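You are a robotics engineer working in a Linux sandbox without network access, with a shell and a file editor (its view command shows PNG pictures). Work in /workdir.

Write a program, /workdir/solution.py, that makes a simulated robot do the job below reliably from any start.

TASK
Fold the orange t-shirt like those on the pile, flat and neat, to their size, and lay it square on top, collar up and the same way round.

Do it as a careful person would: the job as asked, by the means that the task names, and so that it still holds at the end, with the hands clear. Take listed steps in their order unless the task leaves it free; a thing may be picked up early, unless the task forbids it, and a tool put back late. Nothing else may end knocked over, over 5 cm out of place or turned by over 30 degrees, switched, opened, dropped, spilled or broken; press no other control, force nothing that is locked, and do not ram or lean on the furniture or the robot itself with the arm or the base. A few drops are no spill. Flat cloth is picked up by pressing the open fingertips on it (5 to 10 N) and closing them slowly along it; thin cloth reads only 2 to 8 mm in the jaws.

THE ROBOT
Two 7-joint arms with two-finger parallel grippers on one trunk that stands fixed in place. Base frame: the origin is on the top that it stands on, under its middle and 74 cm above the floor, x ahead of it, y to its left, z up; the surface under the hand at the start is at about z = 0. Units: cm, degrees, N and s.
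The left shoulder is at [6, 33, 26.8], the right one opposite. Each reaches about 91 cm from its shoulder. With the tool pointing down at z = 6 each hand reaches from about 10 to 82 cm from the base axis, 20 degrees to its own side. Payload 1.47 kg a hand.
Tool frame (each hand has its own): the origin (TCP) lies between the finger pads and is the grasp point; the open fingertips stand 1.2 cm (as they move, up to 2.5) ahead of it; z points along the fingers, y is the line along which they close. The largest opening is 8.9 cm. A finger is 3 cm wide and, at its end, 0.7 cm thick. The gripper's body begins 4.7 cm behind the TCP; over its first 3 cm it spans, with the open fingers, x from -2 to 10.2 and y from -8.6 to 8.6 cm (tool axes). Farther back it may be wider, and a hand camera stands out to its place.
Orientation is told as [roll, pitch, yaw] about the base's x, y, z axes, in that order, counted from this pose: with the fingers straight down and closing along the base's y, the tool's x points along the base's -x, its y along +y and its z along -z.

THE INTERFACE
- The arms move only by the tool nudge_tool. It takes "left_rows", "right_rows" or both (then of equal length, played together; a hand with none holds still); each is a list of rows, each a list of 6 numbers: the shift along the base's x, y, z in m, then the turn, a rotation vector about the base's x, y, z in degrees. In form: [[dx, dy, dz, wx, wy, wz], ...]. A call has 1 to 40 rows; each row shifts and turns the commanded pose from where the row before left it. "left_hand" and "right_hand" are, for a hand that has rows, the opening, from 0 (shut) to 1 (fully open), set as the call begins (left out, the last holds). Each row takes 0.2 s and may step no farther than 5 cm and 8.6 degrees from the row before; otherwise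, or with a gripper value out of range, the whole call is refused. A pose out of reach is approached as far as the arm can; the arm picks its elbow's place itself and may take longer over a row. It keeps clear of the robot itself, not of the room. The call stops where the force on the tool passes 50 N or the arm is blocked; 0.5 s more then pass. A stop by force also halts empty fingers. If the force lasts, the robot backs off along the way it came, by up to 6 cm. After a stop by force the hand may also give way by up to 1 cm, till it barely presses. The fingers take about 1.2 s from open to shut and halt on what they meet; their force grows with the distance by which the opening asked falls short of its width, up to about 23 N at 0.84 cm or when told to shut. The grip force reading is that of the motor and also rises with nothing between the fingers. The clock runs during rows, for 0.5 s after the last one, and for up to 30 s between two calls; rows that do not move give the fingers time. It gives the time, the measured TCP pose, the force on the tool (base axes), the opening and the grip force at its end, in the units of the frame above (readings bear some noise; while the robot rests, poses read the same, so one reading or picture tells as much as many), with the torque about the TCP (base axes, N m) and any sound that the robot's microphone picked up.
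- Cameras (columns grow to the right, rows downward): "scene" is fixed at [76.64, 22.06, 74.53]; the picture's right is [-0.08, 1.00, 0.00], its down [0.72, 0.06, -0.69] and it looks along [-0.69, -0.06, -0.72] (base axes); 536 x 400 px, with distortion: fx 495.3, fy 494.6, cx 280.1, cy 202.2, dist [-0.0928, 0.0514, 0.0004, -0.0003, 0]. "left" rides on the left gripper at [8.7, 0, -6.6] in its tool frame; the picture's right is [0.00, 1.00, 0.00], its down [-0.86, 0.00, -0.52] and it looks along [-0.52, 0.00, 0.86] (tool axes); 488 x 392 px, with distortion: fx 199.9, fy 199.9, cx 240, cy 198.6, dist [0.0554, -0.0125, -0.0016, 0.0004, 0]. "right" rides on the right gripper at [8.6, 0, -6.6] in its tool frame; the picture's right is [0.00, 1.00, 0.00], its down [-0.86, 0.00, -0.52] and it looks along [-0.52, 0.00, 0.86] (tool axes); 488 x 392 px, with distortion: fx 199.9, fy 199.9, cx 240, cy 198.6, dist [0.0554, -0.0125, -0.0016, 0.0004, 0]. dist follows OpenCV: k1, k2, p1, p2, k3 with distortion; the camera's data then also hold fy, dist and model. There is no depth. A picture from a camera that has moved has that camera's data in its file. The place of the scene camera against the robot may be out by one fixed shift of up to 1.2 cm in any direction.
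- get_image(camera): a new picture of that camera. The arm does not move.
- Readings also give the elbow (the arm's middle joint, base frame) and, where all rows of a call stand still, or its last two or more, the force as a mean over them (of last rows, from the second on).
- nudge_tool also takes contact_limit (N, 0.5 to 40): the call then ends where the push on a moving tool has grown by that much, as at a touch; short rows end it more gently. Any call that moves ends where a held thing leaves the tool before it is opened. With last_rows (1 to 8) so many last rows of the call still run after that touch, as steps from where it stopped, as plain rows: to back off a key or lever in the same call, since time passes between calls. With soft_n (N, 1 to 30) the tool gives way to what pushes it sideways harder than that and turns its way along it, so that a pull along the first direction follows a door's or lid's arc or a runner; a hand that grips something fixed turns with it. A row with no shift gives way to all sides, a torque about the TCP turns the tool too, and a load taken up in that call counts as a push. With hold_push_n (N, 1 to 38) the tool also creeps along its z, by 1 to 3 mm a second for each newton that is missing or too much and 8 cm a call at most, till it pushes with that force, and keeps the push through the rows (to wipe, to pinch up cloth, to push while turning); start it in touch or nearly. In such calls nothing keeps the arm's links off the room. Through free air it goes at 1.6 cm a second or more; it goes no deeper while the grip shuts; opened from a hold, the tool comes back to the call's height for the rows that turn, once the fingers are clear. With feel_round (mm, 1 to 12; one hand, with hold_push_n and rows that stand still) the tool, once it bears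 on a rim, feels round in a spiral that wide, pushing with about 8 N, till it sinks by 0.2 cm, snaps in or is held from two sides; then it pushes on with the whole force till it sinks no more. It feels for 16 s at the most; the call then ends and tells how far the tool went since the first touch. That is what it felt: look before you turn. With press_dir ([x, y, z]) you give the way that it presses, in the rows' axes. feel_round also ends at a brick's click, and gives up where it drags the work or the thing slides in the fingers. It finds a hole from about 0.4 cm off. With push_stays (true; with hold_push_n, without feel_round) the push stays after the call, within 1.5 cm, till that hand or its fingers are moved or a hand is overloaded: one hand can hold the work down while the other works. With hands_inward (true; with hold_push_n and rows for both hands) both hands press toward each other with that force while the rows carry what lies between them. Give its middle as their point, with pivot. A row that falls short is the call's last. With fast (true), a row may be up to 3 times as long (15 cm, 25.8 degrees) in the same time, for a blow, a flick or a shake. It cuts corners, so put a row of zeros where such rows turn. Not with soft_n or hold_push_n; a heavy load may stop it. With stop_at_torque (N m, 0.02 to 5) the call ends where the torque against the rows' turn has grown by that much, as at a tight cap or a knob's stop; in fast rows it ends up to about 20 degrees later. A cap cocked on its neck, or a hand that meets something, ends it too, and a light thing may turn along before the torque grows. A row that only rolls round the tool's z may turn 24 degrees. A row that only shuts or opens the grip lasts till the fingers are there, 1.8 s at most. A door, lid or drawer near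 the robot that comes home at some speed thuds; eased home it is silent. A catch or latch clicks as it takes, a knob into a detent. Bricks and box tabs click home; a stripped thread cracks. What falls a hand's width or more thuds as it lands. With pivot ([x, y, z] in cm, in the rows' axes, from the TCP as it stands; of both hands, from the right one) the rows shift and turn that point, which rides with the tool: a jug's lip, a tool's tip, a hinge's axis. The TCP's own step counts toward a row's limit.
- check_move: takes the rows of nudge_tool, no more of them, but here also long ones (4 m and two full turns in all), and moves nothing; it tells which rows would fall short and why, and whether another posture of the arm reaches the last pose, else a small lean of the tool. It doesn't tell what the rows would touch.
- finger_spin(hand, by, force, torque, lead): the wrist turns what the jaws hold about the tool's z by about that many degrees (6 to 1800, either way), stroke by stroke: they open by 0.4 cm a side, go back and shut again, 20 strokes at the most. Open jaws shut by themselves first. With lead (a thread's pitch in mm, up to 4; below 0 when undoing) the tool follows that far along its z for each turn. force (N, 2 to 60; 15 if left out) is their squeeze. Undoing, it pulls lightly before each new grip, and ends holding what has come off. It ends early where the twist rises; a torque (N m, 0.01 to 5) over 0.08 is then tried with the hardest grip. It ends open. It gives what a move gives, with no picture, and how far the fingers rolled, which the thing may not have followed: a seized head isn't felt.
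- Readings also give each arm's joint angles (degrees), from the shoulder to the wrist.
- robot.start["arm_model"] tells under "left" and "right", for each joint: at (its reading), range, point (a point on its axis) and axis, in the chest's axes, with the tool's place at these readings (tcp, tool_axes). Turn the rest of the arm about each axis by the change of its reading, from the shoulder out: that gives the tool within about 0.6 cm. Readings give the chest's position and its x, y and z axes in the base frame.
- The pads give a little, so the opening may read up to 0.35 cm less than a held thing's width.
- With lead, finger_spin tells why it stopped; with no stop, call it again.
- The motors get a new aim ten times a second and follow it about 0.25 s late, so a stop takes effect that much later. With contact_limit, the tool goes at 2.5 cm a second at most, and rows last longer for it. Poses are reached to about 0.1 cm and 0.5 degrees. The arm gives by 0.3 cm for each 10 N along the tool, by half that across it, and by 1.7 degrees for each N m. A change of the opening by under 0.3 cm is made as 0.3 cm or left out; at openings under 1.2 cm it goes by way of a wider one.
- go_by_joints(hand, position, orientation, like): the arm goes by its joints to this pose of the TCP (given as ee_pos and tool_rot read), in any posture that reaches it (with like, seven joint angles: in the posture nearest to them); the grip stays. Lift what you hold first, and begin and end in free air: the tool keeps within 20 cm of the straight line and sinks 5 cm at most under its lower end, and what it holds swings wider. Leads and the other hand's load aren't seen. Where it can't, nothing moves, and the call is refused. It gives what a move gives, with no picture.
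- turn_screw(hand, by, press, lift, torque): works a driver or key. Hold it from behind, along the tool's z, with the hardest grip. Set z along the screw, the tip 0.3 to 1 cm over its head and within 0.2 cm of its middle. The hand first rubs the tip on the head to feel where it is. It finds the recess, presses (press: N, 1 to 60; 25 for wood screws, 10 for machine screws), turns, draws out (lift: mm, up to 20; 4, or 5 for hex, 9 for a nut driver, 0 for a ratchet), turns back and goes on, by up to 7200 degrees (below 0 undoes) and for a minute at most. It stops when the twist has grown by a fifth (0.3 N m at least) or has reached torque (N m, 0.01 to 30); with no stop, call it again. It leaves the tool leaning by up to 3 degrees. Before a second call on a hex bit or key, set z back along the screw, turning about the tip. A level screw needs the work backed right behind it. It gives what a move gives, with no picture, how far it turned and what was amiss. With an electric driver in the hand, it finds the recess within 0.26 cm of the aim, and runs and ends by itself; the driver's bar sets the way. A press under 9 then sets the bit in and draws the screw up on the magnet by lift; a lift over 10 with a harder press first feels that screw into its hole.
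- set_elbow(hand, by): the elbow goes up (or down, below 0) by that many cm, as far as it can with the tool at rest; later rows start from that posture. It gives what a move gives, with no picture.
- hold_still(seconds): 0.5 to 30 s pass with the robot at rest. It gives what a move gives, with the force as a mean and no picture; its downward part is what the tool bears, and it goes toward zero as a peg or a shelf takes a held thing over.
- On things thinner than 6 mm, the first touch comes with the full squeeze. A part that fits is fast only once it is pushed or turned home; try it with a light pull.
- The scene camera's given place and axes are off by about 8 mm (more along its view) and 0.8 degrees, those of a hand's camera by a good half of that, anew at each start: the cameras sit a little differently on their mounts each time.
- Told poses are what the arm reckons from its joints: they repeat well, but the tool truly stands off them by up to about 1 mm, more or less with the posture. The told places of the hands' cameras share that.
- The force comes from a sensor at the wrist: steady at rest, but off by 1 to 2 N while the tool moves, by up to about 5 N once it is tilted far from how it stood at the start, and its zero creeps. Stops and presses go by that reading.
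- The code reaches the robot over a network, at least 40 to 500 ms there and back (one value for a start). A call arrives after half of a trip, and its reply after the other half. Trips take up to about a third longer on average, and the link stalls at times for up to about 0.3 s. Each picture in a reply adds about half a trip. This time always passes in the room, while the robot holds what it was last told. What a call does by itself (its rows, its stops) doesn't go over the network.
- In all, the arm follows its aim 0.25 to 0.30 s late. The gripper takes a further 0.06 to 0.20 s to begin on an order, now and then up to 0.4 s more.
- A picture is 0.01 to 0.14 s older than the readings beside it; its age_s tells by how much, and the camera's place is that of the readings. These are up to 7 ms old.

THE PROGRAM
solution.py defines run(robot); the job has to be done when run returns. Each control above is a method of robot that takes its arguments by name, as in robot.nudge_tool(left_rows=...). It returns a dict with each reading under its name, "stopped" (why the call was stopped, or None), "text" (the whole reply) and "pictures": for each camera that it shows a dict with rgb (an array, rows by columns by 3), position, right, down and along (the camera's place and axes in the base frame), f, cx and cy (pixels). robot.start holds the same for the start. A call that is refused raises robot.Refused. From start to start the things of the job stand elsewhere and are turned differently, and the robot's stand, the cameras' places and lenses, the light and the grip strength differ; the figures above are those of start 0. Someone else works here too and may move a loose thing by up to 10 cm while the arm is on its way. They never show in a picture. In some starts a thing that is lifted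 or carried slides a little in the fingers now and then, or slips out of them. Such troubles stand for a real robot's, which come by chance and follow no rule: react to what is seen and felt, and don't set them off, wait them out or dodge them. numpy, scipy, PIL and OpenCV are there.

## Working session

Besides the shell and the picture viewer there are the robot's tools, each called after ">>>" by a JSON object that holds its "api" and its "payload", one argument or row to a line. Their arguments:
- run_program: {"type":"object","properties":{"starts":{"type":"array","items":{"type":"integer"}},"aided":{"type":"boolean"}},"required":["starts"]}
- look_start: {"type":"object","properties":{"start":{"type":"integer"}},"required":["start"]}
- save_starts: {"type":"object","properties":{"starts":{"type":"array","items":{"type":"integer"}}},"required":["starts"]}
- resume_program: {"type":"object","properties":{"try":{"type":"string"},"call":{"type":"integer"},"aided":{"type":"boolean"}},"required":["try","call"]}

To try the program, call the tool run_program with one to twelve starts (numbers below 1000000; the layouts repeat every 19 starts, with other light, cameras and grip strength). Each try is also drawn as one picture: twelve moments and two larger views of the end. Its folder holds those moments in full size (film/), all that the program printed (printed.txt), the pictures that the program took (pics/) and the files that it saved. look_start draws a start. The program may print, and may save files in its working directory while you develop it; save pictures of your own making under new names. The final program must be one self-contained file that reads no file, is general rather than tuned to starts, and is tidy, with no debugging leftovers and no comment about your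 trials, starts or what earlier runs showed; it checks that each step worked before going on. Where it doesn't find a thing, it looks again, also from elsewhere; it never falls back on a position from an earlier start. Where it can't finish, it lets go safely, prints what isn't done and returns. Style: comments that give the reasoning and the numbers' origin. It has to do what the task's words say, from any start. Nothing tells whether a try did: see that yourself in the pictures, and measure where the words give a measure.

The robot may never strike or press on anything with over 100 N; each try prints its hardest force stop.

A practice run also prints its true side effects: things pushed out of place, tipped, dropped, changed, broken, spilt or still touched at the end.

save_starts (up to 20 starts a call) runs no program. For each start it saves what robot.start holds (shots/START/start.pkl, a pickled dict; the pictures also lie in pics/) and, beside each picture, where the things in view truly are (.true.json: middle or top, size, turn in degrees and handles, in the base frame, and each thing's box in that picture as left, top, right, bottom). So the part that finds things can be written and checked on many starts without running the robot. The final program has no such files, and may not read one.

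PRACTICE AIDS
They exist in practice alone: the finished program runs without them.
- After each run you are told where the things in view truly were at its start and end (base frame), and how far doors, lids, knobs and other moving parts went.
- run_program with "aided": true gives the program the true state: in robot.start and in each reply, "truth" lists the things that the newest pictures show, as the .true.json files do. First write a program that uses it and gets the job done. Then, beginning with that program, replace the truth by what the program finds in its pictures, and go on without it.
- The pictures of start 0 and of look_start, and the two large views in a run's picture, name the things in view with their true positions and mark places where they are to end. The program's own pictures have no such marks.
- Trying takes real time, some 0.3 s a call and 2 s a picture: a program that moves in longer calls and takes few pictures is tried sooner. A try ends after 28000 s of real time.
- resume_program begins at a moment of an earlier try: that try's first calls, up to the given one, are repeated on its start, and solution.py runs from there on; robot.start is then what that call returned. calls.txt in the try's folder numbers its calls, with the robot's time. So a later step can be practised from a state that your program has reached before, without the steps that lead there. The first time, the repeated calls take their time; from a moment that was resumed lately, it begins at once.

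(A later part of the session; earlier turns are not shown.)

```bash
cd /workdir; sed -n 290,540p src/d_job.py; cat src/z_dbg.py; cat tmp/r.py; ls dev; ls runs/028_start198 runs/028_start198/pics
```

```text
        self.tag = 'top%d' % (side < 0)  # DEV
        s = self.shirt = Shirt(self.look_at_shirt(), self.shirt.frame.angle)
        note('SHIRT', self.tag, s.frame.origin, s.frame.angle, 'len', s.length, 'edges-', np.array([s.edge(-1, a, a + 3) for a in (1.5, 10, 18, 26, 32)]), 'edges+', np.array([s.edge(1, a, a + 3) for a in (1.5, 10, 18, 26, 32)]))  # DEV
        return not self.hands_for(side)

    def fold_side(self, side):
        """Lays one side (+1 or -1), with its sleeve, over the back."""
        shirt, opening, hands = self.shirt, 2.8, self.hands_for(side)
        frame, yaw = shirt.frame, shirt.frame.angle - 360
        tip, lower = shirt.cuff(side)
        along = unit(heading(lower - tip))
        outward = side * np.array([along[1], -along[0]])
        toe = np.clip(np.degrees(np.arctan2(outward[0], side * outward[1])), -25, 25) * side
        # The jaws straddle the edge 2 cm from the corner, the outer one 0.4 cm off the cloth.
        inset = opening / 2 - 0.4
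        spots = {"left": (tip + 2 * along - inset * outward, toe),
                 "right": (shirt.hem_corner(side) + [2, -side * inset], 0.0)}
        grips = {hand: pose(frame.at(*spots[hand][0]), 0, yaw + spots[hand][1]) for hand in HANDS}
        note('SIDE', side, hands, 'tip', tip, 'lower', lower, 'toe', toe, 'hem', shirt.hem_corner(side))  # DEV
        self.arms.move({"right": [at_height(grips["right"], 12)]}, opening)
        if "left" in hands:
            # To the far sleeve it goes by the middle of the shirt, round its own arm's foot.
            via = [pose(frame.at(16, 0), 12, yaw)] if side < 0 else []
            self.arms.move({"left": via + [at_height(grips["left"], 9)]}, opening)
        self.pinch({hand: grips[hand] for hand in hands}, shirt.outline, opening, 6, 0.8)
        ways = {}
        for hand in hands:
            (u, v), turn = spots[hand]
            # The inner fingers draw the whole shirt outward as they shut, by most of their travel.
            # The hem gets less than that, so that it ends narrower and hides under the shoulders.
            line = side * (self.crease() + V.get('drag' + hand[0], {"left": 2.0, "right": 0.9}[hand]))
            end = pose(frame.at(u, 2 * line - v), 2.4, yaw - turn)
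            # A flat arc leaves slack, so the flap never pulls at the shirt. The left hand leans
            # at its top, else its elbow backs toward the wall.
            height, lean = (0.62, 22 * frame.u) if hand == "left" else (0.75, (0, 0))
            ways[hand] = arc(self.arms.at[hand], end, height * abs(v - line), lean)
        self.carry(ways, 0.5)
        self.release(hands, -side * frame.v)

    # ------------------------------------------------------------ the half fold

    def take_corners(self, frame, spots, outline, opening, force, clear):
        """Pinches an edge that lies across frame.u near its two ends."""
        grips = {hand: corner_pose(frame, spots[hand], 0, apart=6) for hand in HANDS}
        self.arms.move({"right": [at_height(grips["right"], 14)]}, opening)
        beside = pose(frame.at(*spots["left"] + [0, 8]), 11, grips["left"][3])
        self.arms.move({"left": [beside]}, opening)
        self.pinch(grips, outline, opening, force, clear)

    def is_halved(self):
        self.tag = 'top2'  # DEV
        outline, frame = self.look_at_shirt(), self.shirt.frame
        if np.ptp(frame.local(outline.points)[:, 0]) < 1.5 * self.pile.length:
            self.expected = Frame(outline.centre, frame.angle)
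            return True
        self.shirt = Shirt(outline, frame.angle)
        return False

    def fold_in_half(self):
        """Lays the hem on the shoulders, so that the pile's length is left above the fold."""
        shirt, frame, opening = self.shirt, self.shirt.frame, 2.8
        spots = {}
        for hand, side in zip(HANDS, (1, -1)):
            # The 3 cm wide fingers take all the layers of a corner, just inside its side edge.
            u, v = shirt.hem_corner(side)
            spots[hand] = np.array([u + opening / 2 - 0.4, side * max(side * v - 1.8, HALF_SPAN)])
        note('HALF', spots['left'], spots['right'])  # DEV
        self.take_corners(frame, spots, shirt.outline, opening, 6, 1.2)
        # The fingers draw the shirt 1.9 cm toward them as they shut; the fold's round takes 1.4.
        line = shirt.length - self.pile.length - 1.9 - V.get('round', 1.3)
        ways = {}
        for hand, (u, v) in spots.items():
            # The hem is kept taut, and the fingers end pointing along it, so that it lands flat.
            v += np.sign(v) * 0.4
            start = corner_pose(frame, (u, v), 1.5)
            end = corner_pose(frame, (2 * line - u, v), 3.3, lean=40)
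            ways[hand] = [start] + arc(start, end, 0.75 * (line - u), count=20)
        self.carry(ways, 0.5)
        self.release(HANDS, 0.5 * frame.u)
        self.part_hands()

    # ------------------------------------------------------------ turning it over

    def is_face_up(self):
        self.tag = 'top4' if self.packet else 'top3'  # DEV
        self.left_aside()
        self.look_at_packet("right")
        face_up = self.packet.outline.white_print()[1] > PRINT
        # Turning it over reverses the way that its collar points.
        collar = nearest_turn(self.packet.frame.angle, self.shirt.frame.angle + 180 * face_up, 90)
        self.expected = Frame(self.packet.frame.origin, collar)
        self.packet = Packet(self.packet.outline, collar)
        return face_up

    def turn_over(self):
        """Takes the packet by the corners of its fold and turns it over like a page."""
        packet, frame = self.packet, self.packet.frame
        spots = {}
        for hand, side in zip(HANDS, (1, -1)):
            edge = packet.edge(side, 2 - packet.length / 2, 6 - packet.length / 2)
            v = side * max(edge - 2.3, HALF_SPAN)
            spots[hand] = np.array([packet.fold_at(v) + FOLD_INSET, v])
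        self.take_corners(frame, spots, packet.outline, FOLD_OPENING, 8, 2.6)
        # The eight plies of a corner read 0.6 cm. With only the outer ones held, a side flap may
        # fall open; but the last tries are made with whatever the fingers have.
        thinnest = min(self.arms.reply[hand + "_width"] for hand in HANDS)
        if thinnest < 0.4 and self.poor_grips < TRIES - 2:
            self.poor_grips += 1
            raise Trouble("a pinch did not take all plies of the fold")
        middle = (spots["left"] + spots["right"]) / 2
        held = frame.moved(*middle)
        # It is to lie where the shirt lay, moved toward the pile but 30 cm from its middle.
        room = self.shirt.frame.local(self.pile.frame.origin)[1]
        goal = Frame(self.shirt.frame.at(23, min(room - 30, 14)), frame.angle)
        # It is first drawn back, then taken over its own far end. That end never leaves the table:
        # hanging free, the side flaps would swing open at the hem.
        top = packet.length - V.get('apex', 8)
        stations = [(held, 0, 3.5), (held, -6, 7), (goal, -33, top - 2), (goal, -29, top - 1),
                    (goal, -22, top), (goal, -15, top), (goal, -9, top), (goal, -3, 6),
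                    (goal, 0, 2.8)]
        self.expected = goal.moved(-packet.length / 2, 0)
        self.carry({hand: [corner_pose(f.moved(u, 0), spots[hand] - middle, z)
                           for f, u, z in stations] for hand in HANDS}, 0.0, step=V.get('fstep', 2.0))
        self.release(HANDS, 0.3 * goal.u)
        self.part_hands()

    # ------------------------------------------------------------ onto the pile

    def is_on_pile(self):
        """Measures the pile anew: the shirt would have made it at least 2 cm higher."""
        self.tag = 'pile2'  # DEV
        self.right_aside()
        self.arms.move({"left": [self.arms.raised("left", 16)]})
        self.arms.centre_left_elbow()
        pile = self.find_pile()
        if pile.top < self.pile.top + 1.2:
            self.pile = pile
        else:
            self.stack = pile
        return self.stack is not None

    def tow(self, way, step):
        """Draws the packet along, and keeps track of where it would lie if it were let go."""
        try:
            self.arms.move({"left": way}, step=step)
        finally:
            p = self.arms.at["left"]
            self.expected = Frame(p[:2], p[3] + 90).moved(self.packet.length / 2, 0)
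        if not self.arms.holds("left"):
            raise Trouble("the packet slipped out of the fingers")

    def packet_skew(self):
        """How far the shoulders of the drawn packet lie to the side of the left hand's track."""
        p = self.arms.at["left"]
        behind = Frame(p[:2], p[3] + 90)
        outline = self.shoot("left").outline_near(behind.at(AXLE, 0), 1.0, 60)
        if outline is None:
            raise Trouble("the packet does not follow the hand")
        u, v = behind.local(outline.points[outline.seen]).T
        shoulders = v[u > u.max() - 5]
        note('TWIST', self.tag, u.max(), shoulders.min(), shoulders.max(), (shoulders.min() + shoulders.max()) / 2)  # DEV
        return np.clip((shoulders.min() + shoulders.max()) / 2, -3.0, 3.0)

    def lay_on_pile(self):
        """Draws the packet by its fold round the pile, and up over the collars onto the top."""
        arms, pile = self.arms, self.pile
        self.tag = 'ref'  # DEV
        # The right hand stays where it is, so its camera will show any shift of the pile.
        mark = pile.outline.white_print(self.shoot("right"), pile.top)[0]
        self.tag = 'top5'  # DEV
        self.look_at_packet("left")
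        packet = self.packet
        course = nearest_turn(packet.frame.angle - 180, 80)
        grip = pose(packet.frame.at(packet.fold_at(0) + FOLD_INSET, 0), 0, course - 270)
        arms.move({"left": [at_height(grip, 8)]}, FOLD_OPENING)
        self.pinch({"left": grip}, packet.outline, FOLD_OPENING, 8, 2.6)

        # The hand keeps low, so that the packet stays flat, and rises at the end to see all of it.
        way = way_round(pile.frame, grip)
        heights = [5] * (len(way) - 2) + [6.5, 8]
        self.tow([at_height(grip, 2.5)] + [towing_pose(*w, z) for w, z in zip(way, heights)], 2.5)
        self.tag = 'wayL'  # DEV
        skew = self.packet_skew()
        # Each cm at the shoulders, 16 cm behind the fingers, is 3.5 degrees. The cloth follows a
        # turn of the hand only in part, so it gets half as much again, and a track to the side.
        twist = V.get('gain', 1.5) * 3.5 * skew

        # It swings round to face the pile. Held lower, the fold's drooping corners would rub and
        # roll under; held much higher, the packet would sag into a pleat along its middle.
        axle, course = way[-1]
        last = nearest_turn(pile.frame.angle - 180, 0)
        pitch = V.get('pitch', 30)
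        swing = [towing_pose(axle, course + (last - course) * t,
                             np.interp(t, [0, 0.7], [8, V.get('zp', 10)]), twist * t, pitch * t)
                 for t in np.linspace(0, 1, 7)]
        self.tow(swing[1:], 2.0)
        self.tag = 'edge'  # DEV
        shift = pile.outline.white_print(self.shoot("right"), pile.top)[0] - mark
        note('STILL', shift)  # DEV
        self.tag = 'edgeL'; self.packet_skew()  # DEV
        if np.linalg.norm(shift) > 1.2:
            self.tow(swing[-2::-1], 2.0)
            raise Trouble("the pile no longer stands where it was seen")

        # Held high, the packet hardly rubs on the top shirt, which would slide along. The fingers
        # end as far inside the pile's edge as they hold the packet inside its fold.
        end, zc = V.get('end', 1.3) - pile.length / 2, V.get('zc', 8.5)
        stations = [(pile.length / 2 - 2, 1, zc), (0, 1, zc), (end + 3.4, 0.5, 4.5), (end, 0.2, 2.2)]
        way = [pose(pile.frame.at(u, -V.get('aside', 0.6) * v * skew), pile.top + z, last - 270 + twist,
                    pitch * pile.frame.u) for u, v, z in stations]
        self.tow(way[:2], 1.6); way = way[2:]; self.tag = 'mid'; self.shoot('right'); self.tag = 'midL'; self.shoot('left')  # DEV
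        self.tow(way, 1.6)
        self.F0 = pile.frame; self.tag = 'laidL'; self.shoot('left')  # DEV
        self.release(["left"], -0.3 * pile.frame.u)

    def flaws(self):
        """What is amiss with the shirt as it lies on the pile, by the task's measures."""
        pile = self.pile
        overhang = np.abs(pile.frame.local(self.stack.outline.points)).max(0)
        overhang -= np.array([pile.length, pile.width]) / 2
        shift = pile.frame.local(self.stack.print_at) - pile.frame.local(pile.print_at)
        note('END overhang', overhang, 'shift', shift, 'height', self.stack.top - pile.top)  # DEV
        flaws = []
        if overhang.max() > TOLERANCE:
            flaws.append(f"it stands {overhang.max():.1f} cm out over the pile")
        if np.abs(shift).max() > TOLERANCE:
            flaws.append(f"its print is {np.abs(shift).max():.1f} cm off that of the pile")
        return flaws


def run(robot):
    job = Job(robot)
    setup(job)  # DEV
    steps = job.steps()
    for index, (_, done, work) in enumerate(steps):
        if not job.bring_about(done, work):
            job.let_go()
            print("Not done: the shirt is not " + ", ".join(step[0] for step in steps[index:]) + ".")
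            return
    flaws = job.flaws()
    finish(job)  # DEV
    print("Not done: the shirt is on the pile, but " + " and ".join(flaws) + "." if flaws
          else "The shirt lies folded on the pile.")


LAY=np.array([[65.9,45.1,124],[66.7,46,110],[63.5,45,133],[68.2,40.9,116],[59.7,40.7,109],[61.9,43.8,107],[63.3,38.9,104],[63,44.6,155],[65.7,46.2,125],[64.7,41.3,147],[63.7,42.6,116],[64.2,40.9,108],[65,47.5,145],[59.8,35,167],[64.7,44.4,146],[62.2,41.4,167],[63.7,44.5,152],[60.5,44.2,143],[64.7,46.8,128]])
HEM=np.array([138,143,140,138,127,135,139,146,133,137,140,138,135,136,136,138,130,141,137])
VARS={}
def picked(j):
    k=int(np.argmin(np.linalg.norm(LAY-np.r_[j.pile.frame.origin,j.pile.frame.angle%360],axis=1)+abs(HEM-j.shirt.frame.angle)))
    V.update(VARS.get(k,{})); note('VAR',k,V)
def setup(j): pass
def slip(self, ways, step):
    """dev: lets one hand lose the cloth part of the way along the n-th carry"""
    self.carries = getattr(self, 'carries', 0) + 1
    if V.get('slip', (0,))[0] != self.carries: return False
    _, hand, share = V['slip']
    self.arms.move({h: w[1:max(2, int(len(w) * share))] for h, w in ways.items()}, step=step)
    self.arms.stay([hand], 2, 3.0); self.arms.stay([hand], 4, 0.0); note('SLIPPED', hand)
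    return True
Job.slip = slip
def finish(j):
    G=j.pile.frame; a=j.arms; j.F0=G
    a.move({'left':[view_pose(G.origin,36,-180)]},8.9); j.tag='end'; j.shoot('left')
    a.move({'right':[pose((60,14),13,-100,72*unit(80))]},8.9); j.tag='side'; j.shoot('right')
    a.move({'right':[pose((58,4),26,-110,60*unit(70))]},8.9)
for k in (0,9,8,15,3,17): VARS[k]=dict(gain=1.5,aside=0.6)
for k in (4,7,12,1,2,14): VARS[k]=dict(gain=1.5,aside=0.6)
crop.py
dur.py
e1.py
e2.py
e3.py
e4.py
e5.py
e6.py
e7.py
e8.py
e9.py
elb.py
g.py
h.py
kin.py
lay.py
lg.sh
lib0.py
lib1.py
mk.sh
mont.py
pin.py
pin2.py
pin3.py
pk.py
resume.py
s1.py
s2.py
s3.py
s4.py
s5.py
steps1.py
sum.sh
t1.py
t2.py
t3.py
t4.py
tops.py
tp.py
tr.py
vis.py
runs/028_start198:
calls.txt
film
film.png
log.txt
p003_first.pkl
p005_cal.pkl
p007_cal.pkl
p009_cal.pkl
p011_cal.pkl
p013_cal.pkl
p015_cal.pkl
p017_pile.pkl
p019_pile.pkl
p021_pile.pkl
p024_top0.pkl
p028_hover.pkl
p029_hover.pkl
p040_top0.pkl
p042_top1.pkl
p046_hover.pkl
p047_hover.pkl
p058_top1.pkl
p060_top2.pkl
p064_hover.pkl
p065_hover.pkl
p076_top2.pkl
p080_hover.pkl
p081_hover.pkl
p092_top2.pkl
p096_hover.pkl
p097_hover.pkl
p108_top2.pkl
p112_hover.pkl
p113_hover.pkl
p124_top2.pkl
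pics
printed.txt
solution.py

runs/028_start198/pics:
000_left.json
000_left.png
000_right.json
000_right.png
000_scene.json
000_scene.png
004_right.json
004_right.png
006_right.json
006_right.png
009_right.json
009_right.png
011_right.json
011_right.png
014_left.json
014_left.png
016_left.json
016_left.png
019_left.json
019_left.png
021_left.json
021_left.png
024_left.json
024_left.png
026_left.json
026_left.png
030_right.json
030_right.png
036_left.json
036_left.png
037_right.json
037_right.png
052_right.json
052_right.png
054_right.json
054_right.png
060_left.json
060_left.png
061_right.json
061_right.png
075_right.json
075_right.png
077_right.json
077_right.png
082_left.json
082_left.png
083_right.json
083_right.png
097_right.json
097_right.png
101_left.json
101_left.png
103_right.json
103_right.png
116_right.json
116_right.png
120_left.json
120_left.png
121_right.json
121_right.png
134_right.json
134_right.png
139_left.json
139_left.png
140_right.json
140_right.png
153_right.json
153_right.png
```

```bash
cd /workdir; sed -n '/\[40\]/,/\[76\]/p' runs/028_start198/log.txt; cat dev/tp.py; cat dev/g.py
```

```text
[40] pic right top0
SHIRT top0 [49.68, 0.92] 133.73 len 39.19 edges- [15.3, 15.26, 15.22, 22.53, 17.87] edges+ [8.45, 8.77, 8.82, 8.57, 8.42]
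[41] t=81.9 real=198 {'right_rows': 1, 'right_hand': 8.9} 
     r [35.3, 16.0, 33.0, -226.3, 10.4, -10.8] F [0.3, 1.0, -0.2] w 8.88 g 0.1 q [52, 28, 22, 59, -23, 100, 115]
[42] pic right top1
SHIRT top1 [49.67, 0.9] 133.64 len 39.28 edges- [15.3, 15.28, 15.25, 22.49, 17.77] edges+ [8.41, 8.73, 8.76, 8.46, 8.32]
SIDE -1 ['left', 'right'] tip [29.82, -23.7] lower [21.93, -19.17] toe 25.0 hem [0.05, -15.3]
[43] t=84.8 real=201 {'right_rows': 8, 'right_hand': 2.8} 
     r [37.9, -7.5, 12.0, -226.1, 0.0, 0.0] F [0.2, 0.1, 0.4] w 2.8 g 0.1 q [27, -5, 11, 137, 1, 47, 83]
[44] t=89.7 real=207 {'left_rows': 16, 'left_hand': 2.8} 
     l [14.1, 6.6, 9.0, -201.4, -3.7, 11.0] F [0.0, 0.0, -0.3] w 2.8 g 0.1 q [9, -35, 62, 151, 33, 64, 23]
[45] t=91.3 real=208 {'left_rows': 3, 'left_hand': 2.8, 'right_rows': 3, 'right_hand': 2.8} 
     l [14.2, 6.5, 2.8, -201.4, -0.1, 0.0] F [0.0, -0.1, -0.2] w 2.8 g 0.2 q [15, -32, 67, 164, 49, 40, 16]
     r [37.9, -7.6, 2.7, -226.7, -0.2, 0.2] F [0.2, -0.2, -0.1] w 2.8 g 0.1 q [26, 7, 11, 141, -2, 31, 86]
[46] pic left hover
share left 1.0
[47] pic right hover
share right 0.84
[48] t=93.4 real=213 {'left_rows': 1, 'right_rows': 1} 
     l [14.1, 6.5, 0.8, -201.5, -0.1, 0.0] F [-0.3, -0.4, -0.9] w 2.8 g 0.1 q [11, -25, 73, 164, 48, 33, 17]
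     r [38.0, -7.4, 0.9, -226.1, 0.1, 0.1] F [0.4, -0.1, 0.0] w 2.8 g 0.1 q [27, 10, 10, 141, -4, 27, 88]
[49] t=95.2 real=222 {'hold_push_n': 6, 'left_rows': 5, 'right_rows': 5} 
     l [14.2, 6.5, 0.2, -201.2, 0.5, 0.2] F [-2.8, 3.0, 18.1] w 2.85 g 1.4 q [8, -23, 76, 164, 48, 30, 18]
     r [38.1, -7.3, 0.1, -226.1, 0.6, 0.3] F [0.9, -0.6, 5.8] w 2.85 g 0.5 q [27, 11, 10, 141, -5, 26, 88]
[50] t=101.5 real=267 {'hold_push_n': 6, 'left_rows': 2, 'left_hand': 0.0, 'right_rows': 2, 'right_hand': 0.0} 
     l [14.2, 6.4, 0.2, -201.0, 0.1, -0.0] F [0.7, 1.1, 6.5] w 0.25 g 6.5 q [9, -23, 75, 164, 48, 30, 18]
     r [38.2, -7.2, 0.2, -226.1, 0.4, 0.3] F [1.4, 1.2, 4.7] w 0.4 g 6.5 q [27, 11, 10, 141, -5, 26, 88]
[51] t=102.5 real=275 {'left_rows': 1, 'right_rows': 1} 
     l [14.2, 6.4, 0.2, -201.0, 0.2, -0.2] F [0.6, 0.9, 6.8] w 0.25 g 7.1 q [9, -23, 75, 164, 48, 30, 18]
     r [38.2, -7.2, 0.2, -226.1, 0.4, 0.3] F [1.5, 0.7, 5.0] w 0.4 g 7.3 q [27, 11, 10, 141, -5, 26, 88]
PINCH [0.25, 0.4]
[52] t=105.0 real=301 {'left_rows': 7, 'right_rows': 7} 
     l [22.1, 14.2, 7.9, -226.3, -14.8, 15.8] F [0.1, -0.3, 0.0] w 0.2 g 5.8 q [-4, -18, 53, 149, 15, 65, -11]
     r [41.2, -4.4, 4.4, -226.2, 0.0, 0.0] F [0.1, 0.6, -0.3] w 0.4 g 6.7 q [27, 11, 11, 131, -3, 36, 88]
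[53] t=107.3 real=326 {'left_rows': 7, 'right_rows': 7} 
     l [30.2, 21.8, 2.4, -251.6, -0.1, -0.0] F [0.3, 0.1, 0.4] w 0.2 g 5.9 q [-1, -19, 31, 169, 20, 29, -61]
     r [44.6, -1.1, 2.4, -226.6, 0.0, 0.0] F [-0.1, -0.3, 0.1] w 0.35 g 6.3 q [29, 21, 10, 121, -6, 37, 90]
[54] t=109.3 real=341 {'left_rows': 1, 'left_hand': 5.0, 'right_rows': 1, 'right_hand': 5.0} 
     l [30.2, 21.8, 2.4, -251.6, 0.0, 0.0] F [0.0, -0.1, 0.0] w 5.05 g 0.0 q [-1, -19, 31, 169, 20, 29, -61]
     r [44.5, -1.2, 2.4, -226.6, -0.1, -0.1] F [0.4, -0.1, 0.4] w 4.95 g 0.2 q [29, 21, 10, 121, -6, 37, 90]
[55] t=111.0 real=351 {'left_rows': 4, 'right_rows': 4} 
     l [32.3, 23.8, 4.4, -251.5, 0.0, -0.1] F [0.0, -0.1, -0.4] w 5.05 g 0.1 q [-6, -21, 29, 166, 19, 34, -65]
     r [46.7, 1.0, 4.5, -226.6, 0.0, 0.0] F [0.2, 0.0, -0.2] w 4.95 g 0.0 q [30, 23, 10, 113, -6, 42, 90]
[56] t=114.8 real=367 {'left_rows': 11, 'left_hand': 8.9, 'right_rows': 11, 'right_hand': 8.9} 
     l [52.0, 44.1, 20.1, -224.9, -0.4, 0.2] F [-0.1, 0.0, 0.0] w 8.88 g 0.0 q [-27, 1, 13, 116, 0, 63, -57]
     r [46.7, 0.9, 13.9, -226.6, -0.1, -0.1] F [0.5, 0.0, -0.2] w 8.85 g 0.1 q [29, 15, 11, 108, -3, 56, 88]
[57] t=117.1 real=370 {'right_rows': 7, 'right_hand': 8.9} 
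     r [35.3, 16.0, 33.0, -226.3, 10.3, -10.8] F [-0.6, 0.6, -0.6] w 8.85 g 0.2 q [55, 27, 17, 60, -21, 99, 114]
[58] pic right top1
SHIRT top1 [50.07, 0.99] 135.43 len 39.26 edges- [3.87, 4.58, 4.82, 4.95, 5.31] edges+ [7.52, 8.05, 8.27, 9.84, 9.88]
[59] t=118.6 real=372 {'right_rows': 1, 'right_hand': 8.9} 
     r [35.2, 15.7, 32.9, -224.7, 10.5, -10.4] F [0.1, 0.7, 0.0] w 8.85 g 0.1 q [54, 26, 17, 62, -21, 98, 113]
[60] pic right top2
HALF [0.63, 7.3] [1.02, -7.3]
[61] t=123.2 real=376 {'right_rows': 12, 'right_hand': 2.8} 
     r [44.4, -3.3, 14.0, -134.1, 4.5, 4.7] F [0.0, 0.1, 0.0] w 2.75 g 0.0 q [24, 2, 13, 126, 0, 44, -8]
[62] t=126.4 real=379 {'left_rows': 12, 'left_hand': 2.8} 
     l [60.4, 12.6, 11.0, -134.2, 0.3, 0.3] F [0.1, 0.0, -0.3] w 2.8 g 0.1 q [4, 27, 19, 97, -10, 56, 73]
[63] t=128.7 real=381 {'left_rows': 3, 'left_hand': 2.8, 'right_rows': 3, 'right_hand': 2.8} 
     l [54.8, 6.7, 3.2, -134.6, -4.4, -4.4] F [0.1, 0.1, -0.2] w 2.8 g 0.0 q [7, 32, 21, 105, -7, 46, 76]
     r [44.3, -3.4, 3.2, -134.5, 4.1, 3.9] F [0.2, 0.0, 0.1] w 2.75 g 0.1 q [25, 15, 11, 131, -5, 28, -4]
[64] pic left hover
share left 0.68
[65] pic right hover
share right 1.0
[66] t=130.7 real=387 {'left_rows': 1, 'right_rows': 1} 
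     l [54.7, 6.7, 1.2, -134.7, -4.4, -4.3] F [-0.1, 0.4, -0.2] w 2.8 g 0.0 q [7, 34, 20, 105, -7, 44, 76]
     r [44.3, -3.4, 1.2, -134.5, 4.1, 4.5] F [-0.2, -0.3, -0.1] w 2.75 g 0.0 q [25, 18, 11, 131, -5, 24, -4]
[67] t=132.8 real=401 {'hold_push_n': 6, 'left_rows': 6, 'right_rows': 6} 
     l [54.7, 6.5, 0.2, -134.7, -4.4, -4.4] F [-1.0, 1.0, 6.3] w 2.85 g 0.8 q [8, 35, 20, 105, -8, 43, 76]
     r [44.4, -3.4, 0.1, -134.6, 4.2, 4.3] F [-2.8, -2.7, 6.9] w 2.75 g 0.4 q [26, 20, 10, 131, -6, 23, -3]
[68] t=135.1 real=424 {'hold_push_n': 6, 'left_rows': 2, 'left_hand': 0.0, 'right_rows': 2, 'right_hand': 0.0} 
     l [54.7, 6.5, 0.2, -134.7, -4.3, -4.5] F [-1.6, 1.5, 6.8] w 0.28 g 27.9 q [8, 35, 20, 105, -8, 43, 76]
     r [44.5, -3.4, 0.1, -134.8, 4.5, 4.5] F [0.0, -0.3, 6.1] w 0.0 g 22.9 q [26, 20, 10, 131, -6, 22, -3]
[69] t=136.2 real=440 {'left_rows': 1, 'right_rows': 1} 
     l [54.7, 6.5, 0.2, -134.7, -4.3, -4.5] F [-1.7, 1.5, 7.0] w 0.28 g 28.2 q [8, 35, 20, 105, -8, 43, 76]
     r [44.5, -3.4, 0.1, -134.8, 4.5, 4.5] F [0.0, -0.3, 5.9] w 0.0 g 22.8 q [26, 20, 10, 131, -6, 22, -3]
PINCH [0.28, 0.0]
TROUBLE a pinch caught no cloth
[70] t=137.4 real=457 {'left_rows': 2} 
     l [54.6, 6.6, 2.2, -134.7, -4.4, -4.4] F [-0.1, -0.1, -0.1] w 0.28 g 27.6 q [7, 32, 20, 106, -7, 45, 76]
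[71] t=139.9 real=472 {'left_rows': 1, 'left_hand': 5.0, 'right_rows': 1, 'right_hand': 5.0} 
     l [54.6, 6.6, 2.2, -134.7, -4.4, -4.4] F [0.1, 0.0, -0.2] w 4.95 g 0.0 q [7, 32, 20, 105, -7, 45, 76]
     r [44.5, -3.4, 0.1, -134.8, 4.2, 4.4] F [-0.1, 0.1, -0.1] w 4.95 g 0.2 q [26, 20, 10, 131, -6, 23, -3]
[72] t=142.1 real=474 {'left_rows': 6, 'right_rows': 6} 
     l [64.6, 5.3, 13.0, -134.7, 0.1, 0.0] F [0.1, -0.1, 0.3] w 4.95 g 0.1 q [13, 40, 17, 73, -11, 67, 77]
     r [45.9, -13.3, 12.7, -134.7, -0.1, 0.3] F [0.4, 0.1, -0.1] w 4.95 g 0.0 q [17, 1, 9, 129, 0, 49, -19]
[73] t=143.2 real=475 {'left_rows': 1, 'right_rows': 1} 
     l [64.5, 5.3, 13.0, -134.7, 0.2, -0.1] F [0.2, -0.1, 0.1] w 4.95 g 0.0 q [13, 40, 17, 73, -11, 67, 77]
     r [45.9, -13.2, 13.0, -134.7, -0.1, 0.1] F [0.4, -0.1, 0.0] w 4.95 g 0.1 q [17, 0, 9, 128, 0, 50, -19]
[74] t=146.3 real=478 {'left_rows': 11, 'left_hand': 8.9, 'right_rows': 11, 'right_hand': 8.9} 
     l [52.0, 44.0, 20.0, -134.7, -0.1, -0.1] F [0.0, -0.1, -0.1] w 8.88 g 0.1 q [-17, 1, 4, 116, 0, 62, 31]
     r [45.9, -13.3, 14.0, -134.7, -0.2, 0.2] F [0.5, -0.4, 0.1] w 8.88 g 0.2 q [17, 0, 9, 128, 0, 52, -19]
[75] t=149.7 real=480 {'right_rows': 12, 'right_hand': 8.9} 
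     r [35.3, 15.7, 32.9, -224.4, 10.6, -10.7] F [0.2, 0.5, 0.0] w 8.88 g 0.0 q [51, 27, 23, 61, -24, 99, 114]
[76] pic right top2
import sys, glob, os, pickle; sys.path.insert(0,'/workdir/dev')
from vis import *
# tp.py out cols u0,u1,v0,v1,z,res files...
out=sys.argv[1]; cols=int(sys.argv[2]); ims=[]
for f in sys.argv[3:]:
    if ',' in f and not os.path.exists(f): box=None if f=='raw,' else [float(x) for x in f.split(',')]; continue
    p=pickle.load(open(f,'rb'))
    im=p['rgb'][:,:,::-1].copy() if box is None else ortho(p,p['o'],p['u'],box[0:2],box[2:4],z=box[4],res=box[5])
    cv2.putText(im,f.split('/')[-2][:12]+' '+os.path.basename(f)[1:-4],(20,26),0,0.45,(0,255,0),1); ims.append(im)
h=max(i.shape[0] for i in ims); w=max(i.shape[1] for i in ims)
ims=[cv2.copyMakeBorder(i,0,h-i.shape[0],0,w-i.shape[1],0) for i in ims]
while len(ims)%cols: ims.append(np.zeros_like(ims[0]))
cv2.imwrite(out,np.vstack([np.hstack(ims[i:i+cols]) for i in range(0,len(ims),cols)]))
# g.py RUNNO tags... : true places of the packet in the frame of the pile's top shirt
import sys,glob,pickle,numpy as np,re
def U(a): return np.array([np.cos(np.radians(a)),np.sin(np.radians(a))])
for d in sorted(glob.glob(f'/workdir/runs/{sys.argv[1]}_start*'),key=lambda s:int(s.split('start')[1])):
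    m=re.findall(r'PILE (\[.*?\]) (\S+) ',open(d+'/log.txt').read())
    if not m: continue
    ang=float(m[-1][1])+90
    for tag in sys.argv[2:]:
        for f in sorted(glob.glob(f'{d}/p*_{tag}.pkl')):
            T=pickle.load(open(f,'rb'))['truth'] or []
            P=[t for t in T if t['name'].startswith('folded')]; S=[t for t in T if t['name']=='orange t-shirt']
            if not P or not S: continue
            P=max(P,key=lambda t:t['centre'][2]); t=S[0]
            a=P['yaw']+90; a=ang+(a-ang+45)%90-45; u,v=U(a),U(a-90); o=np.array(P['centre'][:2])
            L=lambda c:'(%5.1f %5.1f)'%((np.array(c[:2])-o)@u,(np.array(c[:2])-o)@v)
            C=sorted(t['corners'],key=lambda c:(-np.sign((np.array(c[:2])-np.array(t['centre'][:2]))@u),(np.array(c[:2])-o)@v))
            print(d.split('start')[1].rjust(4),tag.ljust(5),'a%4.0f'%a,'c',L(t['centre']),'neck',L(t['neck']),'hem',*[L(c) for c in t['own_corners'][:2]],'cor',*[L(c) for c in C],'top %.1f'%t['top_z'])
```

View /workdir/runs/028_start198/film.png

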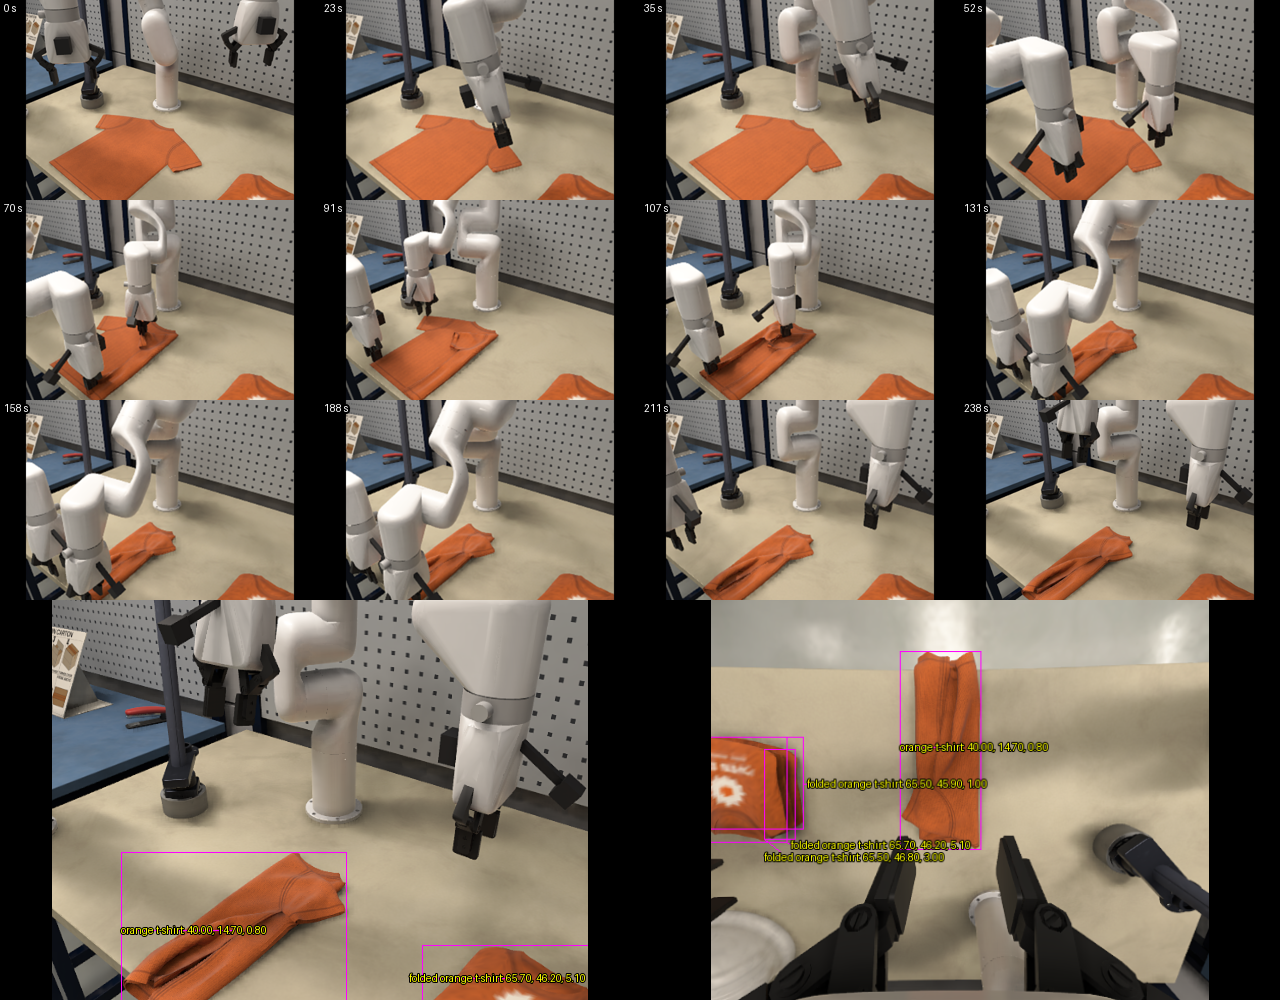

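```bash
cd /workdir; R=runs/028_start198; python dev/tp.py tmp/a.png 4 -6,46,-28,28,0.3,0.14 $R/p024_top0.pkl $R/p040_top0.pkl $R/p058_top1.pkl $R/p076_top2.pkl; ls $R/film; python - <<'E'
import cv2,glob,numpy as np
f=sorted(glob.glob('/workdir/runs/028_start198/film/*'))
print(f)
ims=[cv2.imread(x) for x in f[4:8]]
cv2.imwrite('/workdir/tmp/b.png',np.vstack([np.hstack(ims[:2]),np.hstack(ims[2:])]))
E
sed -n '/\[24\]/,/\[40\]/p' $R/log.txt
```

```text
00_0s.png
01_23s.png
02_35s.png
03_52s.png
04_70s.png
05_91s.png
06_107s.png
07_131s.png
08_158s.png
09_188s.png
10_211s.png
11_238s.png
['/workdir/runs/028_start198/film/00_0s.png', '/workdir/runs/028_start198/film/01_23s.png', '/workdir/runs/028_start198/film/02_35s.png', '/workdir/runs/028_start198/film/03_52s.png', '/workdir/runs/028_start198/film/04_70s.png', '/workdir/runs/028_start198/film/05_91s.png', '/workdir/runs/028_start198/film/06_107s.png', '/workdir/runs/028_start198/film/07_131s.png', '/workdir/runs/028_start198/film/08_158s.png', '/workdir/runs/028_start198/film/09_188s.png', '/workdir/runs/028_start198/film/10_211s.png', '/workdir/runs/028_start198/film/11_238s.png']
[24] pic right top0
SHIRT top0 [48.41, 0.06] 133.11 len 39.56 edges- [14.99, 14.95, 14.96, 22.42, 17.63] edges+ [14.88, 14.87, 14.92, 22.44, 17.9]
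SIDE 1 ['left', 'right'] tip [29.77, 23.61] lower [21.8, 18.74] toe -25.0 hem [-0.07, 14.88]
[25] t=47.2 real=45 {'right_rows': 8, 'right_hand': 2.8} 
     r [57.3, 10.9, 12.0, -226.7, 0.0, 0.1] F [0.3, 0.5, 0.2] w 2.75 g 0.1 q [31, 48, 16, 61, -12, 71, 93]
[26] t=52.3 real=49 {'left_rows': 21, 'left_hand': 2.8} 
     l [44.7, 35.8, 8.9, -251.8, 0.1, 0.3] F [0.3, 0.1, -0.1] w 2.85 g 0.1 q [-41, -6, 37, 143, 5, 41, -80]
[27] t=53.8 real=51 {'left_rows': 3, 'left_hand': 2.8, 'right_rows': 3, 'right_hand': 2.8} 
     l [44.7, 35.8, 2.8, -252.1, -0.0, 0.1] F [-0.4, 0.3, 0.2] w 2.85 g 0.1 q [-41, 5, 36, 145, -6, 30, -71]
     r [57.3, 10.9, 2.9, -226.7, 0.1, 0.1] F [0.4, -0.1, 0.2] w 2.75 g 0.1 q [31, 53, 14, 67, -13, 60, 94]
[28] pic left hover
share left 1.0
[29] pic right hover
share right 0.83
[30] t=56.0 real=57 {'left_rows': 1, 'right_rows': 1} 
     l [44.7, 35.8, 0.9, -251.7, 0.1, -0.5] F [-0.2, -0.3, 0.0] w 2.85 g 0.0 q [-40, 9, 34, 145, -10, 27, -68]
     r [57.1, 11.0, 0.7, -227.2, -0.1, 0.0] F [0.1, 0.1, 0.1] w 2.75 g 0.0 q [31, 55, 14, 68, -13, 58, 94]
[31] t=57.8 real=65 {'hold_push_n': 6, 'left_rows': 5, 'right_rows': 5} 
     l [44.7, 35.8, 0.2, -251.7, -0.2, -0.5] F [-1.6, 0.0, 7.4] w 2.88 g 1.2 q [-39, 10, 33, 145, -12, 26, -67]
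     r [57.3, 11.0, 0.2, -227.2, -0.1, -0.1] F [-1.5, -1.3, 6.6] w 2.8 g 1.1 q [31, 55, 14, 67, -13, 58, 94]
[32] t=63.9 real=121 {'hold_push_n': 6, 'left_rows': 2, 'left_hand': 0.0, 'right_rows': 2, 'right_hand': 0.0} 
     l [44.7, 35.7, 0.2, -251.9, -0.2, -0.3] F [-1.9, -0.1, 6.1] w 0.28 g 10.3 q [-39, 10, 33, 145, -12, 26, -67]
     r [57.3, 11.1, 0.2, -227.2, 0.1, 0.1] F [-0.5, -1.0, 5.8] w 0.25 g 27.6 q [31, 55, 14, 67, -13, 57, 94]
[33] t=65.0 real=130 {'left_rows': 1, 'right_rows': 1} 
     l [44.7, 35.7, 0.2, -251.9, -0.2, -0.3] F [-1.9, -0.1, 6.1] w 0.28 g 10.4 q [-39, 10, 33, 145, -12, 26, -67]
     r [57.3, 11.1, 0.2, -227.2, 0.1, 0.1] F [-0.6, -0.9, 5.8] w 0.25 g 27.6 q [31, 55, 14, 67, -13, 57, 94]
PINCH [0.28, 0.25]
[34] t=68.1 real=155 {'left_rows': 7, 'right_rows': 7} 
     l [36.8, 28.3, 7.9, -226.8, -15.0, 16.0] F [0.1, 0.1, -0.1] w 0.28 g 10.1 q [-23, -3, 39, 141, -10, 60, -24]
     r [54.1, 8.0, 4.0, -226.7, -0.1, -0.1] F [0.2, 0.1, -0.1] w 0.25 g 27.8 q [29, 42, 15, 84, -12, 54, 94]
[35] t=70.4 real=173 {'left_rows': 7, 'right_rows': 7} 
     l [28.8, 20.9, 2.4, -201.8, -0.1, 0.3] F [-0.2, 0.2, 0.5] w 0.28 g 10.1 q [-4, -23, 39, 169, 28, 31, -13]
     r [51.1, 5.3, 2.4, -227.3, -0.1, -0.1] F [0.1, 0.0, 0.2] w 0.25 g 27.4 q [27, 37, 15, 97, -12, 47, 95]
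[36] t=72.2 real=185 {'left_rows': 1, 'left_hand': 5.0, 'right_rows': 1, 'right_hand': 5.0} 
     l [28.8, 20.8, 2.4, -201.9, -0.0, 0.2] F [-0.1, -0.1, -0.1] w 4.95 g 0.1 q [-3, -23, 39, 169, 28, 31, -13]
     r [51.1, 5.3, 2.4, -227.3, -0.1, -0.1] F [0.3, -0.2, 0.2] w 4.95 g 0.1 q [27, 37, 15, 97, -12, 47, 95]
[37] t=73.9 real=191 {'left_rows': 4, 'right_rows': 4} 
     l [26.7, 18.8, 4.4, -201.9, -1.8, 1.6] F [0.3, 0.0, -0.2] w 4.95 g 0.1 q [0, -30, 42, 168, 30, 41, -8]
     r [48.9, 3.2, 4.4, -227.2, -0.1, -0.1] F [0.1, 0.2, 0.0] w 4.95 g 0.0 q [25, 29, 16, 105, -11, 46, 94]
[38] t=78.0 real=193 {'left_rows': 12, 'left_hand': 8.9, 'right_rows': 12, 'right_hand': 8.9} 
     l [51.9, 43.9, 20.0, -201.9, 0.1, -0.0] F [0.1, -0.1, -0.2] w 8.85 g 0.0 q [-29, 0, 16, 116, 0, 62, -35]
     r [48.9, 3.2, 14.0, -227.2, -0.1, -0.1] F [0.1, 0.2, -0.1] w 8.88 g 0.1 q [25, 21, 17, 100, -7, 59, 92]
[39] t=80.4 real=196 {'right_rows': 7, 'right_hand': 8.9} 
     r [34.0, 15.3, 32.9, -226.9, 10.3, -11.0] F [0.0, 0.6, 0.1] w 8.88 g 0.0 q [51, 25, 22, 64, -22, 99, 117]
[40] pic right top0
```

View /workdir/tmp/a.png

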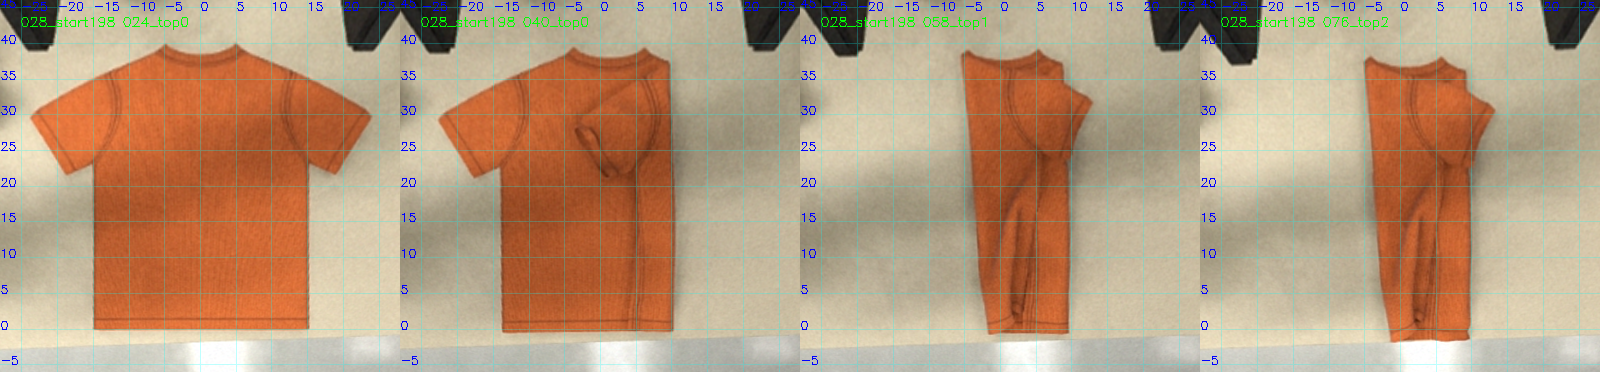

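View /workdir/tmp/b.png

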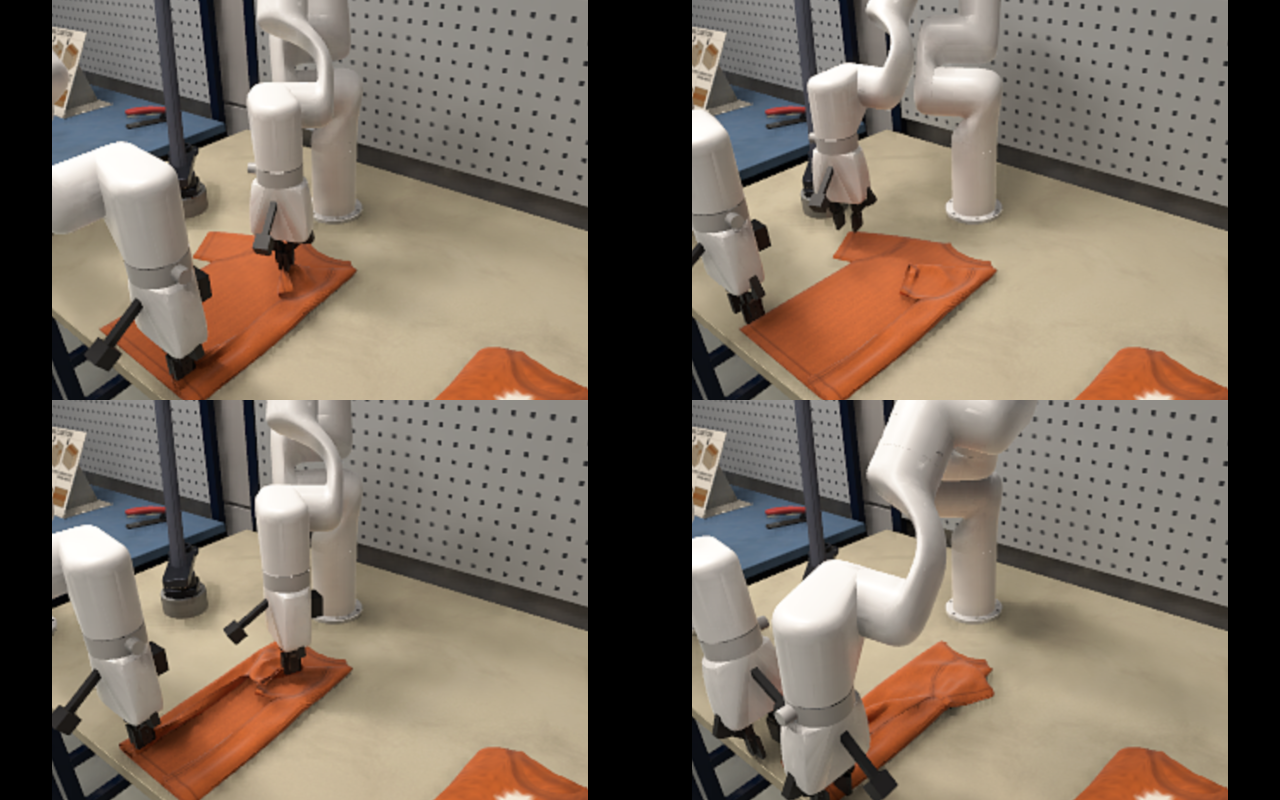

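```bash
cd /workdir; sed -n 50,64p runs/028_start198/calls.txt | cut -c1-220; cat dev/resume.py; cat dev/mk.sh; cat dev/sum.sh; cat dev/h.py | head -30
```

```text
50 101.5 s nudge_tool
51 102.5 s nudge_tool
52 105.0 s nudge_tool
53 107.3 s nudge_tool
54 109.3 s nudge_tool
55 111.0 s nudge_tool
56 114.8 s nudge_tool
57 117.1 s nudge_tool
58 117.4 s get_image
59 118.6 s nudge_tool
60 119.0 s get_image
61 123.2 s nudge_tool
62 126.4 s nudge_tool
63 128.7 s nudge_tool
64 129.0 s get_image
# resume.py RUNDIR : prints a dev snippet that restores the job's state from that run's log
import sys,re,ast
t=open(sys.argv[1]+'/log.txt').read()
m=ast.literal_eval(re.search(r'mounts (\[.*?\])',t).group(1))
p=re.findall(r'PILE (\[.*?\]) (\S+) size (\S+) (\S+) top (\S+)',t)[-1]
s=re.findall(r'SHIRT \S+ (\[.*?\]) (\S+) len (\S+)',t)
print(f'''
class NS: pass
def restore(j):
    j.mounts.update(left=np.array({m[:6]}),right=np.array({m[6:]}))
    j.pile=NS(); j.pile.frame=Frame({p[0]},{p[1]}+90); j.pile.width={p[2]}; j.pile.length={p[3]}; j.pile_top={p[4]}
    j.shirt=NS(); j.shirt.frame=Frame({s[-1][0]},{s[-1][1]}); j.shirt.length={s[-1][2]}; j.F0=Frame({s[0][0]},{s[0][1]})
    for h in HANDS:
        q=j.robot.start[h+'_joint angles']; p=j.arms.at[h]
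        p[3]=nearest_turn(p[3],heading(p[:2]-SHOULDER[h])-180+q[6]*(1 if h=='left' else -1))
''')
#!/bin/bash
cd /workdir; cat src/a_head.py src/b_arms.py src/c_eyes.py src/d_job.py src/z_dbg.py "$@" > solution.py; python -m py_compile solution.py; date
#!/bin/bash
# sum.sh RUNNO pattern
cd /workdir; for d in $(ls -d runs/$1_start* | sort -t t -k3 -n); do echo "== ${d#runs/} $(grep ^PINCH $d/log.txt | sed 's/PINCH//; s/, / /g' | tr -d '\n')"; grep -E "${2:-^(STOP|PACKET|END)}|reach|short|stopped" $d/log.txt | cut -c1-${3:-170}; done
# h.py RUNNO : the packet's axis against the left hand's during the drag
import sys,glob,pickle,numpy as np,re,ast
def U(a): return np.array([np.cos(np.radians(a)),np.sin(np.radians(a))])
for d in sorted(glob.glob(f'/workdir/runs/{sys.argv[1]}_start*'),key=lambda s:int(s.split('start')[1])):
    L=open(d+'/log.txt').read().split('\n'); hand=None; out=[]; on=False
    for l in L:
        if 'elbow' in l or 'top5' in l: on=True
        m=re.match(r'\s+l (\[.*?\])',l)
        if m: hand=ast.literal_eval(m.group(1))
        m=re.match(r'\[(\d+)\] pic \w+ (\w+)',l)
        if m and on and m.group(2) in sys.argv[2:]:
            T=pickle.load(open(f'{d}/p{int(m.group(1)):03d}_{m.group(2)}.pkl','rb'))['truth'] or []
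            S=[t for t in T if t['name']=='orange t-shirt']
            if not S: continue
            t=S[0]; u,v=U(hand[3]+90),U(hand[3]); q=lambda c:((np.array(c[:2])-hand[:2])@u,(np.array(c[:2])-hand[:2])@v)
            hem=np.mean(t['own_corners'][:2],0)
            out.append('%s n(%4.1f %4.1f) h(%4.1f %4.1f) c(%4.1f %4.1f)'%(m.group(2),*q(t['neck']),*q(hem),*q(t['centre'])))
    print(d.split('start')[1].rjust(3),' | '.join(out))
```

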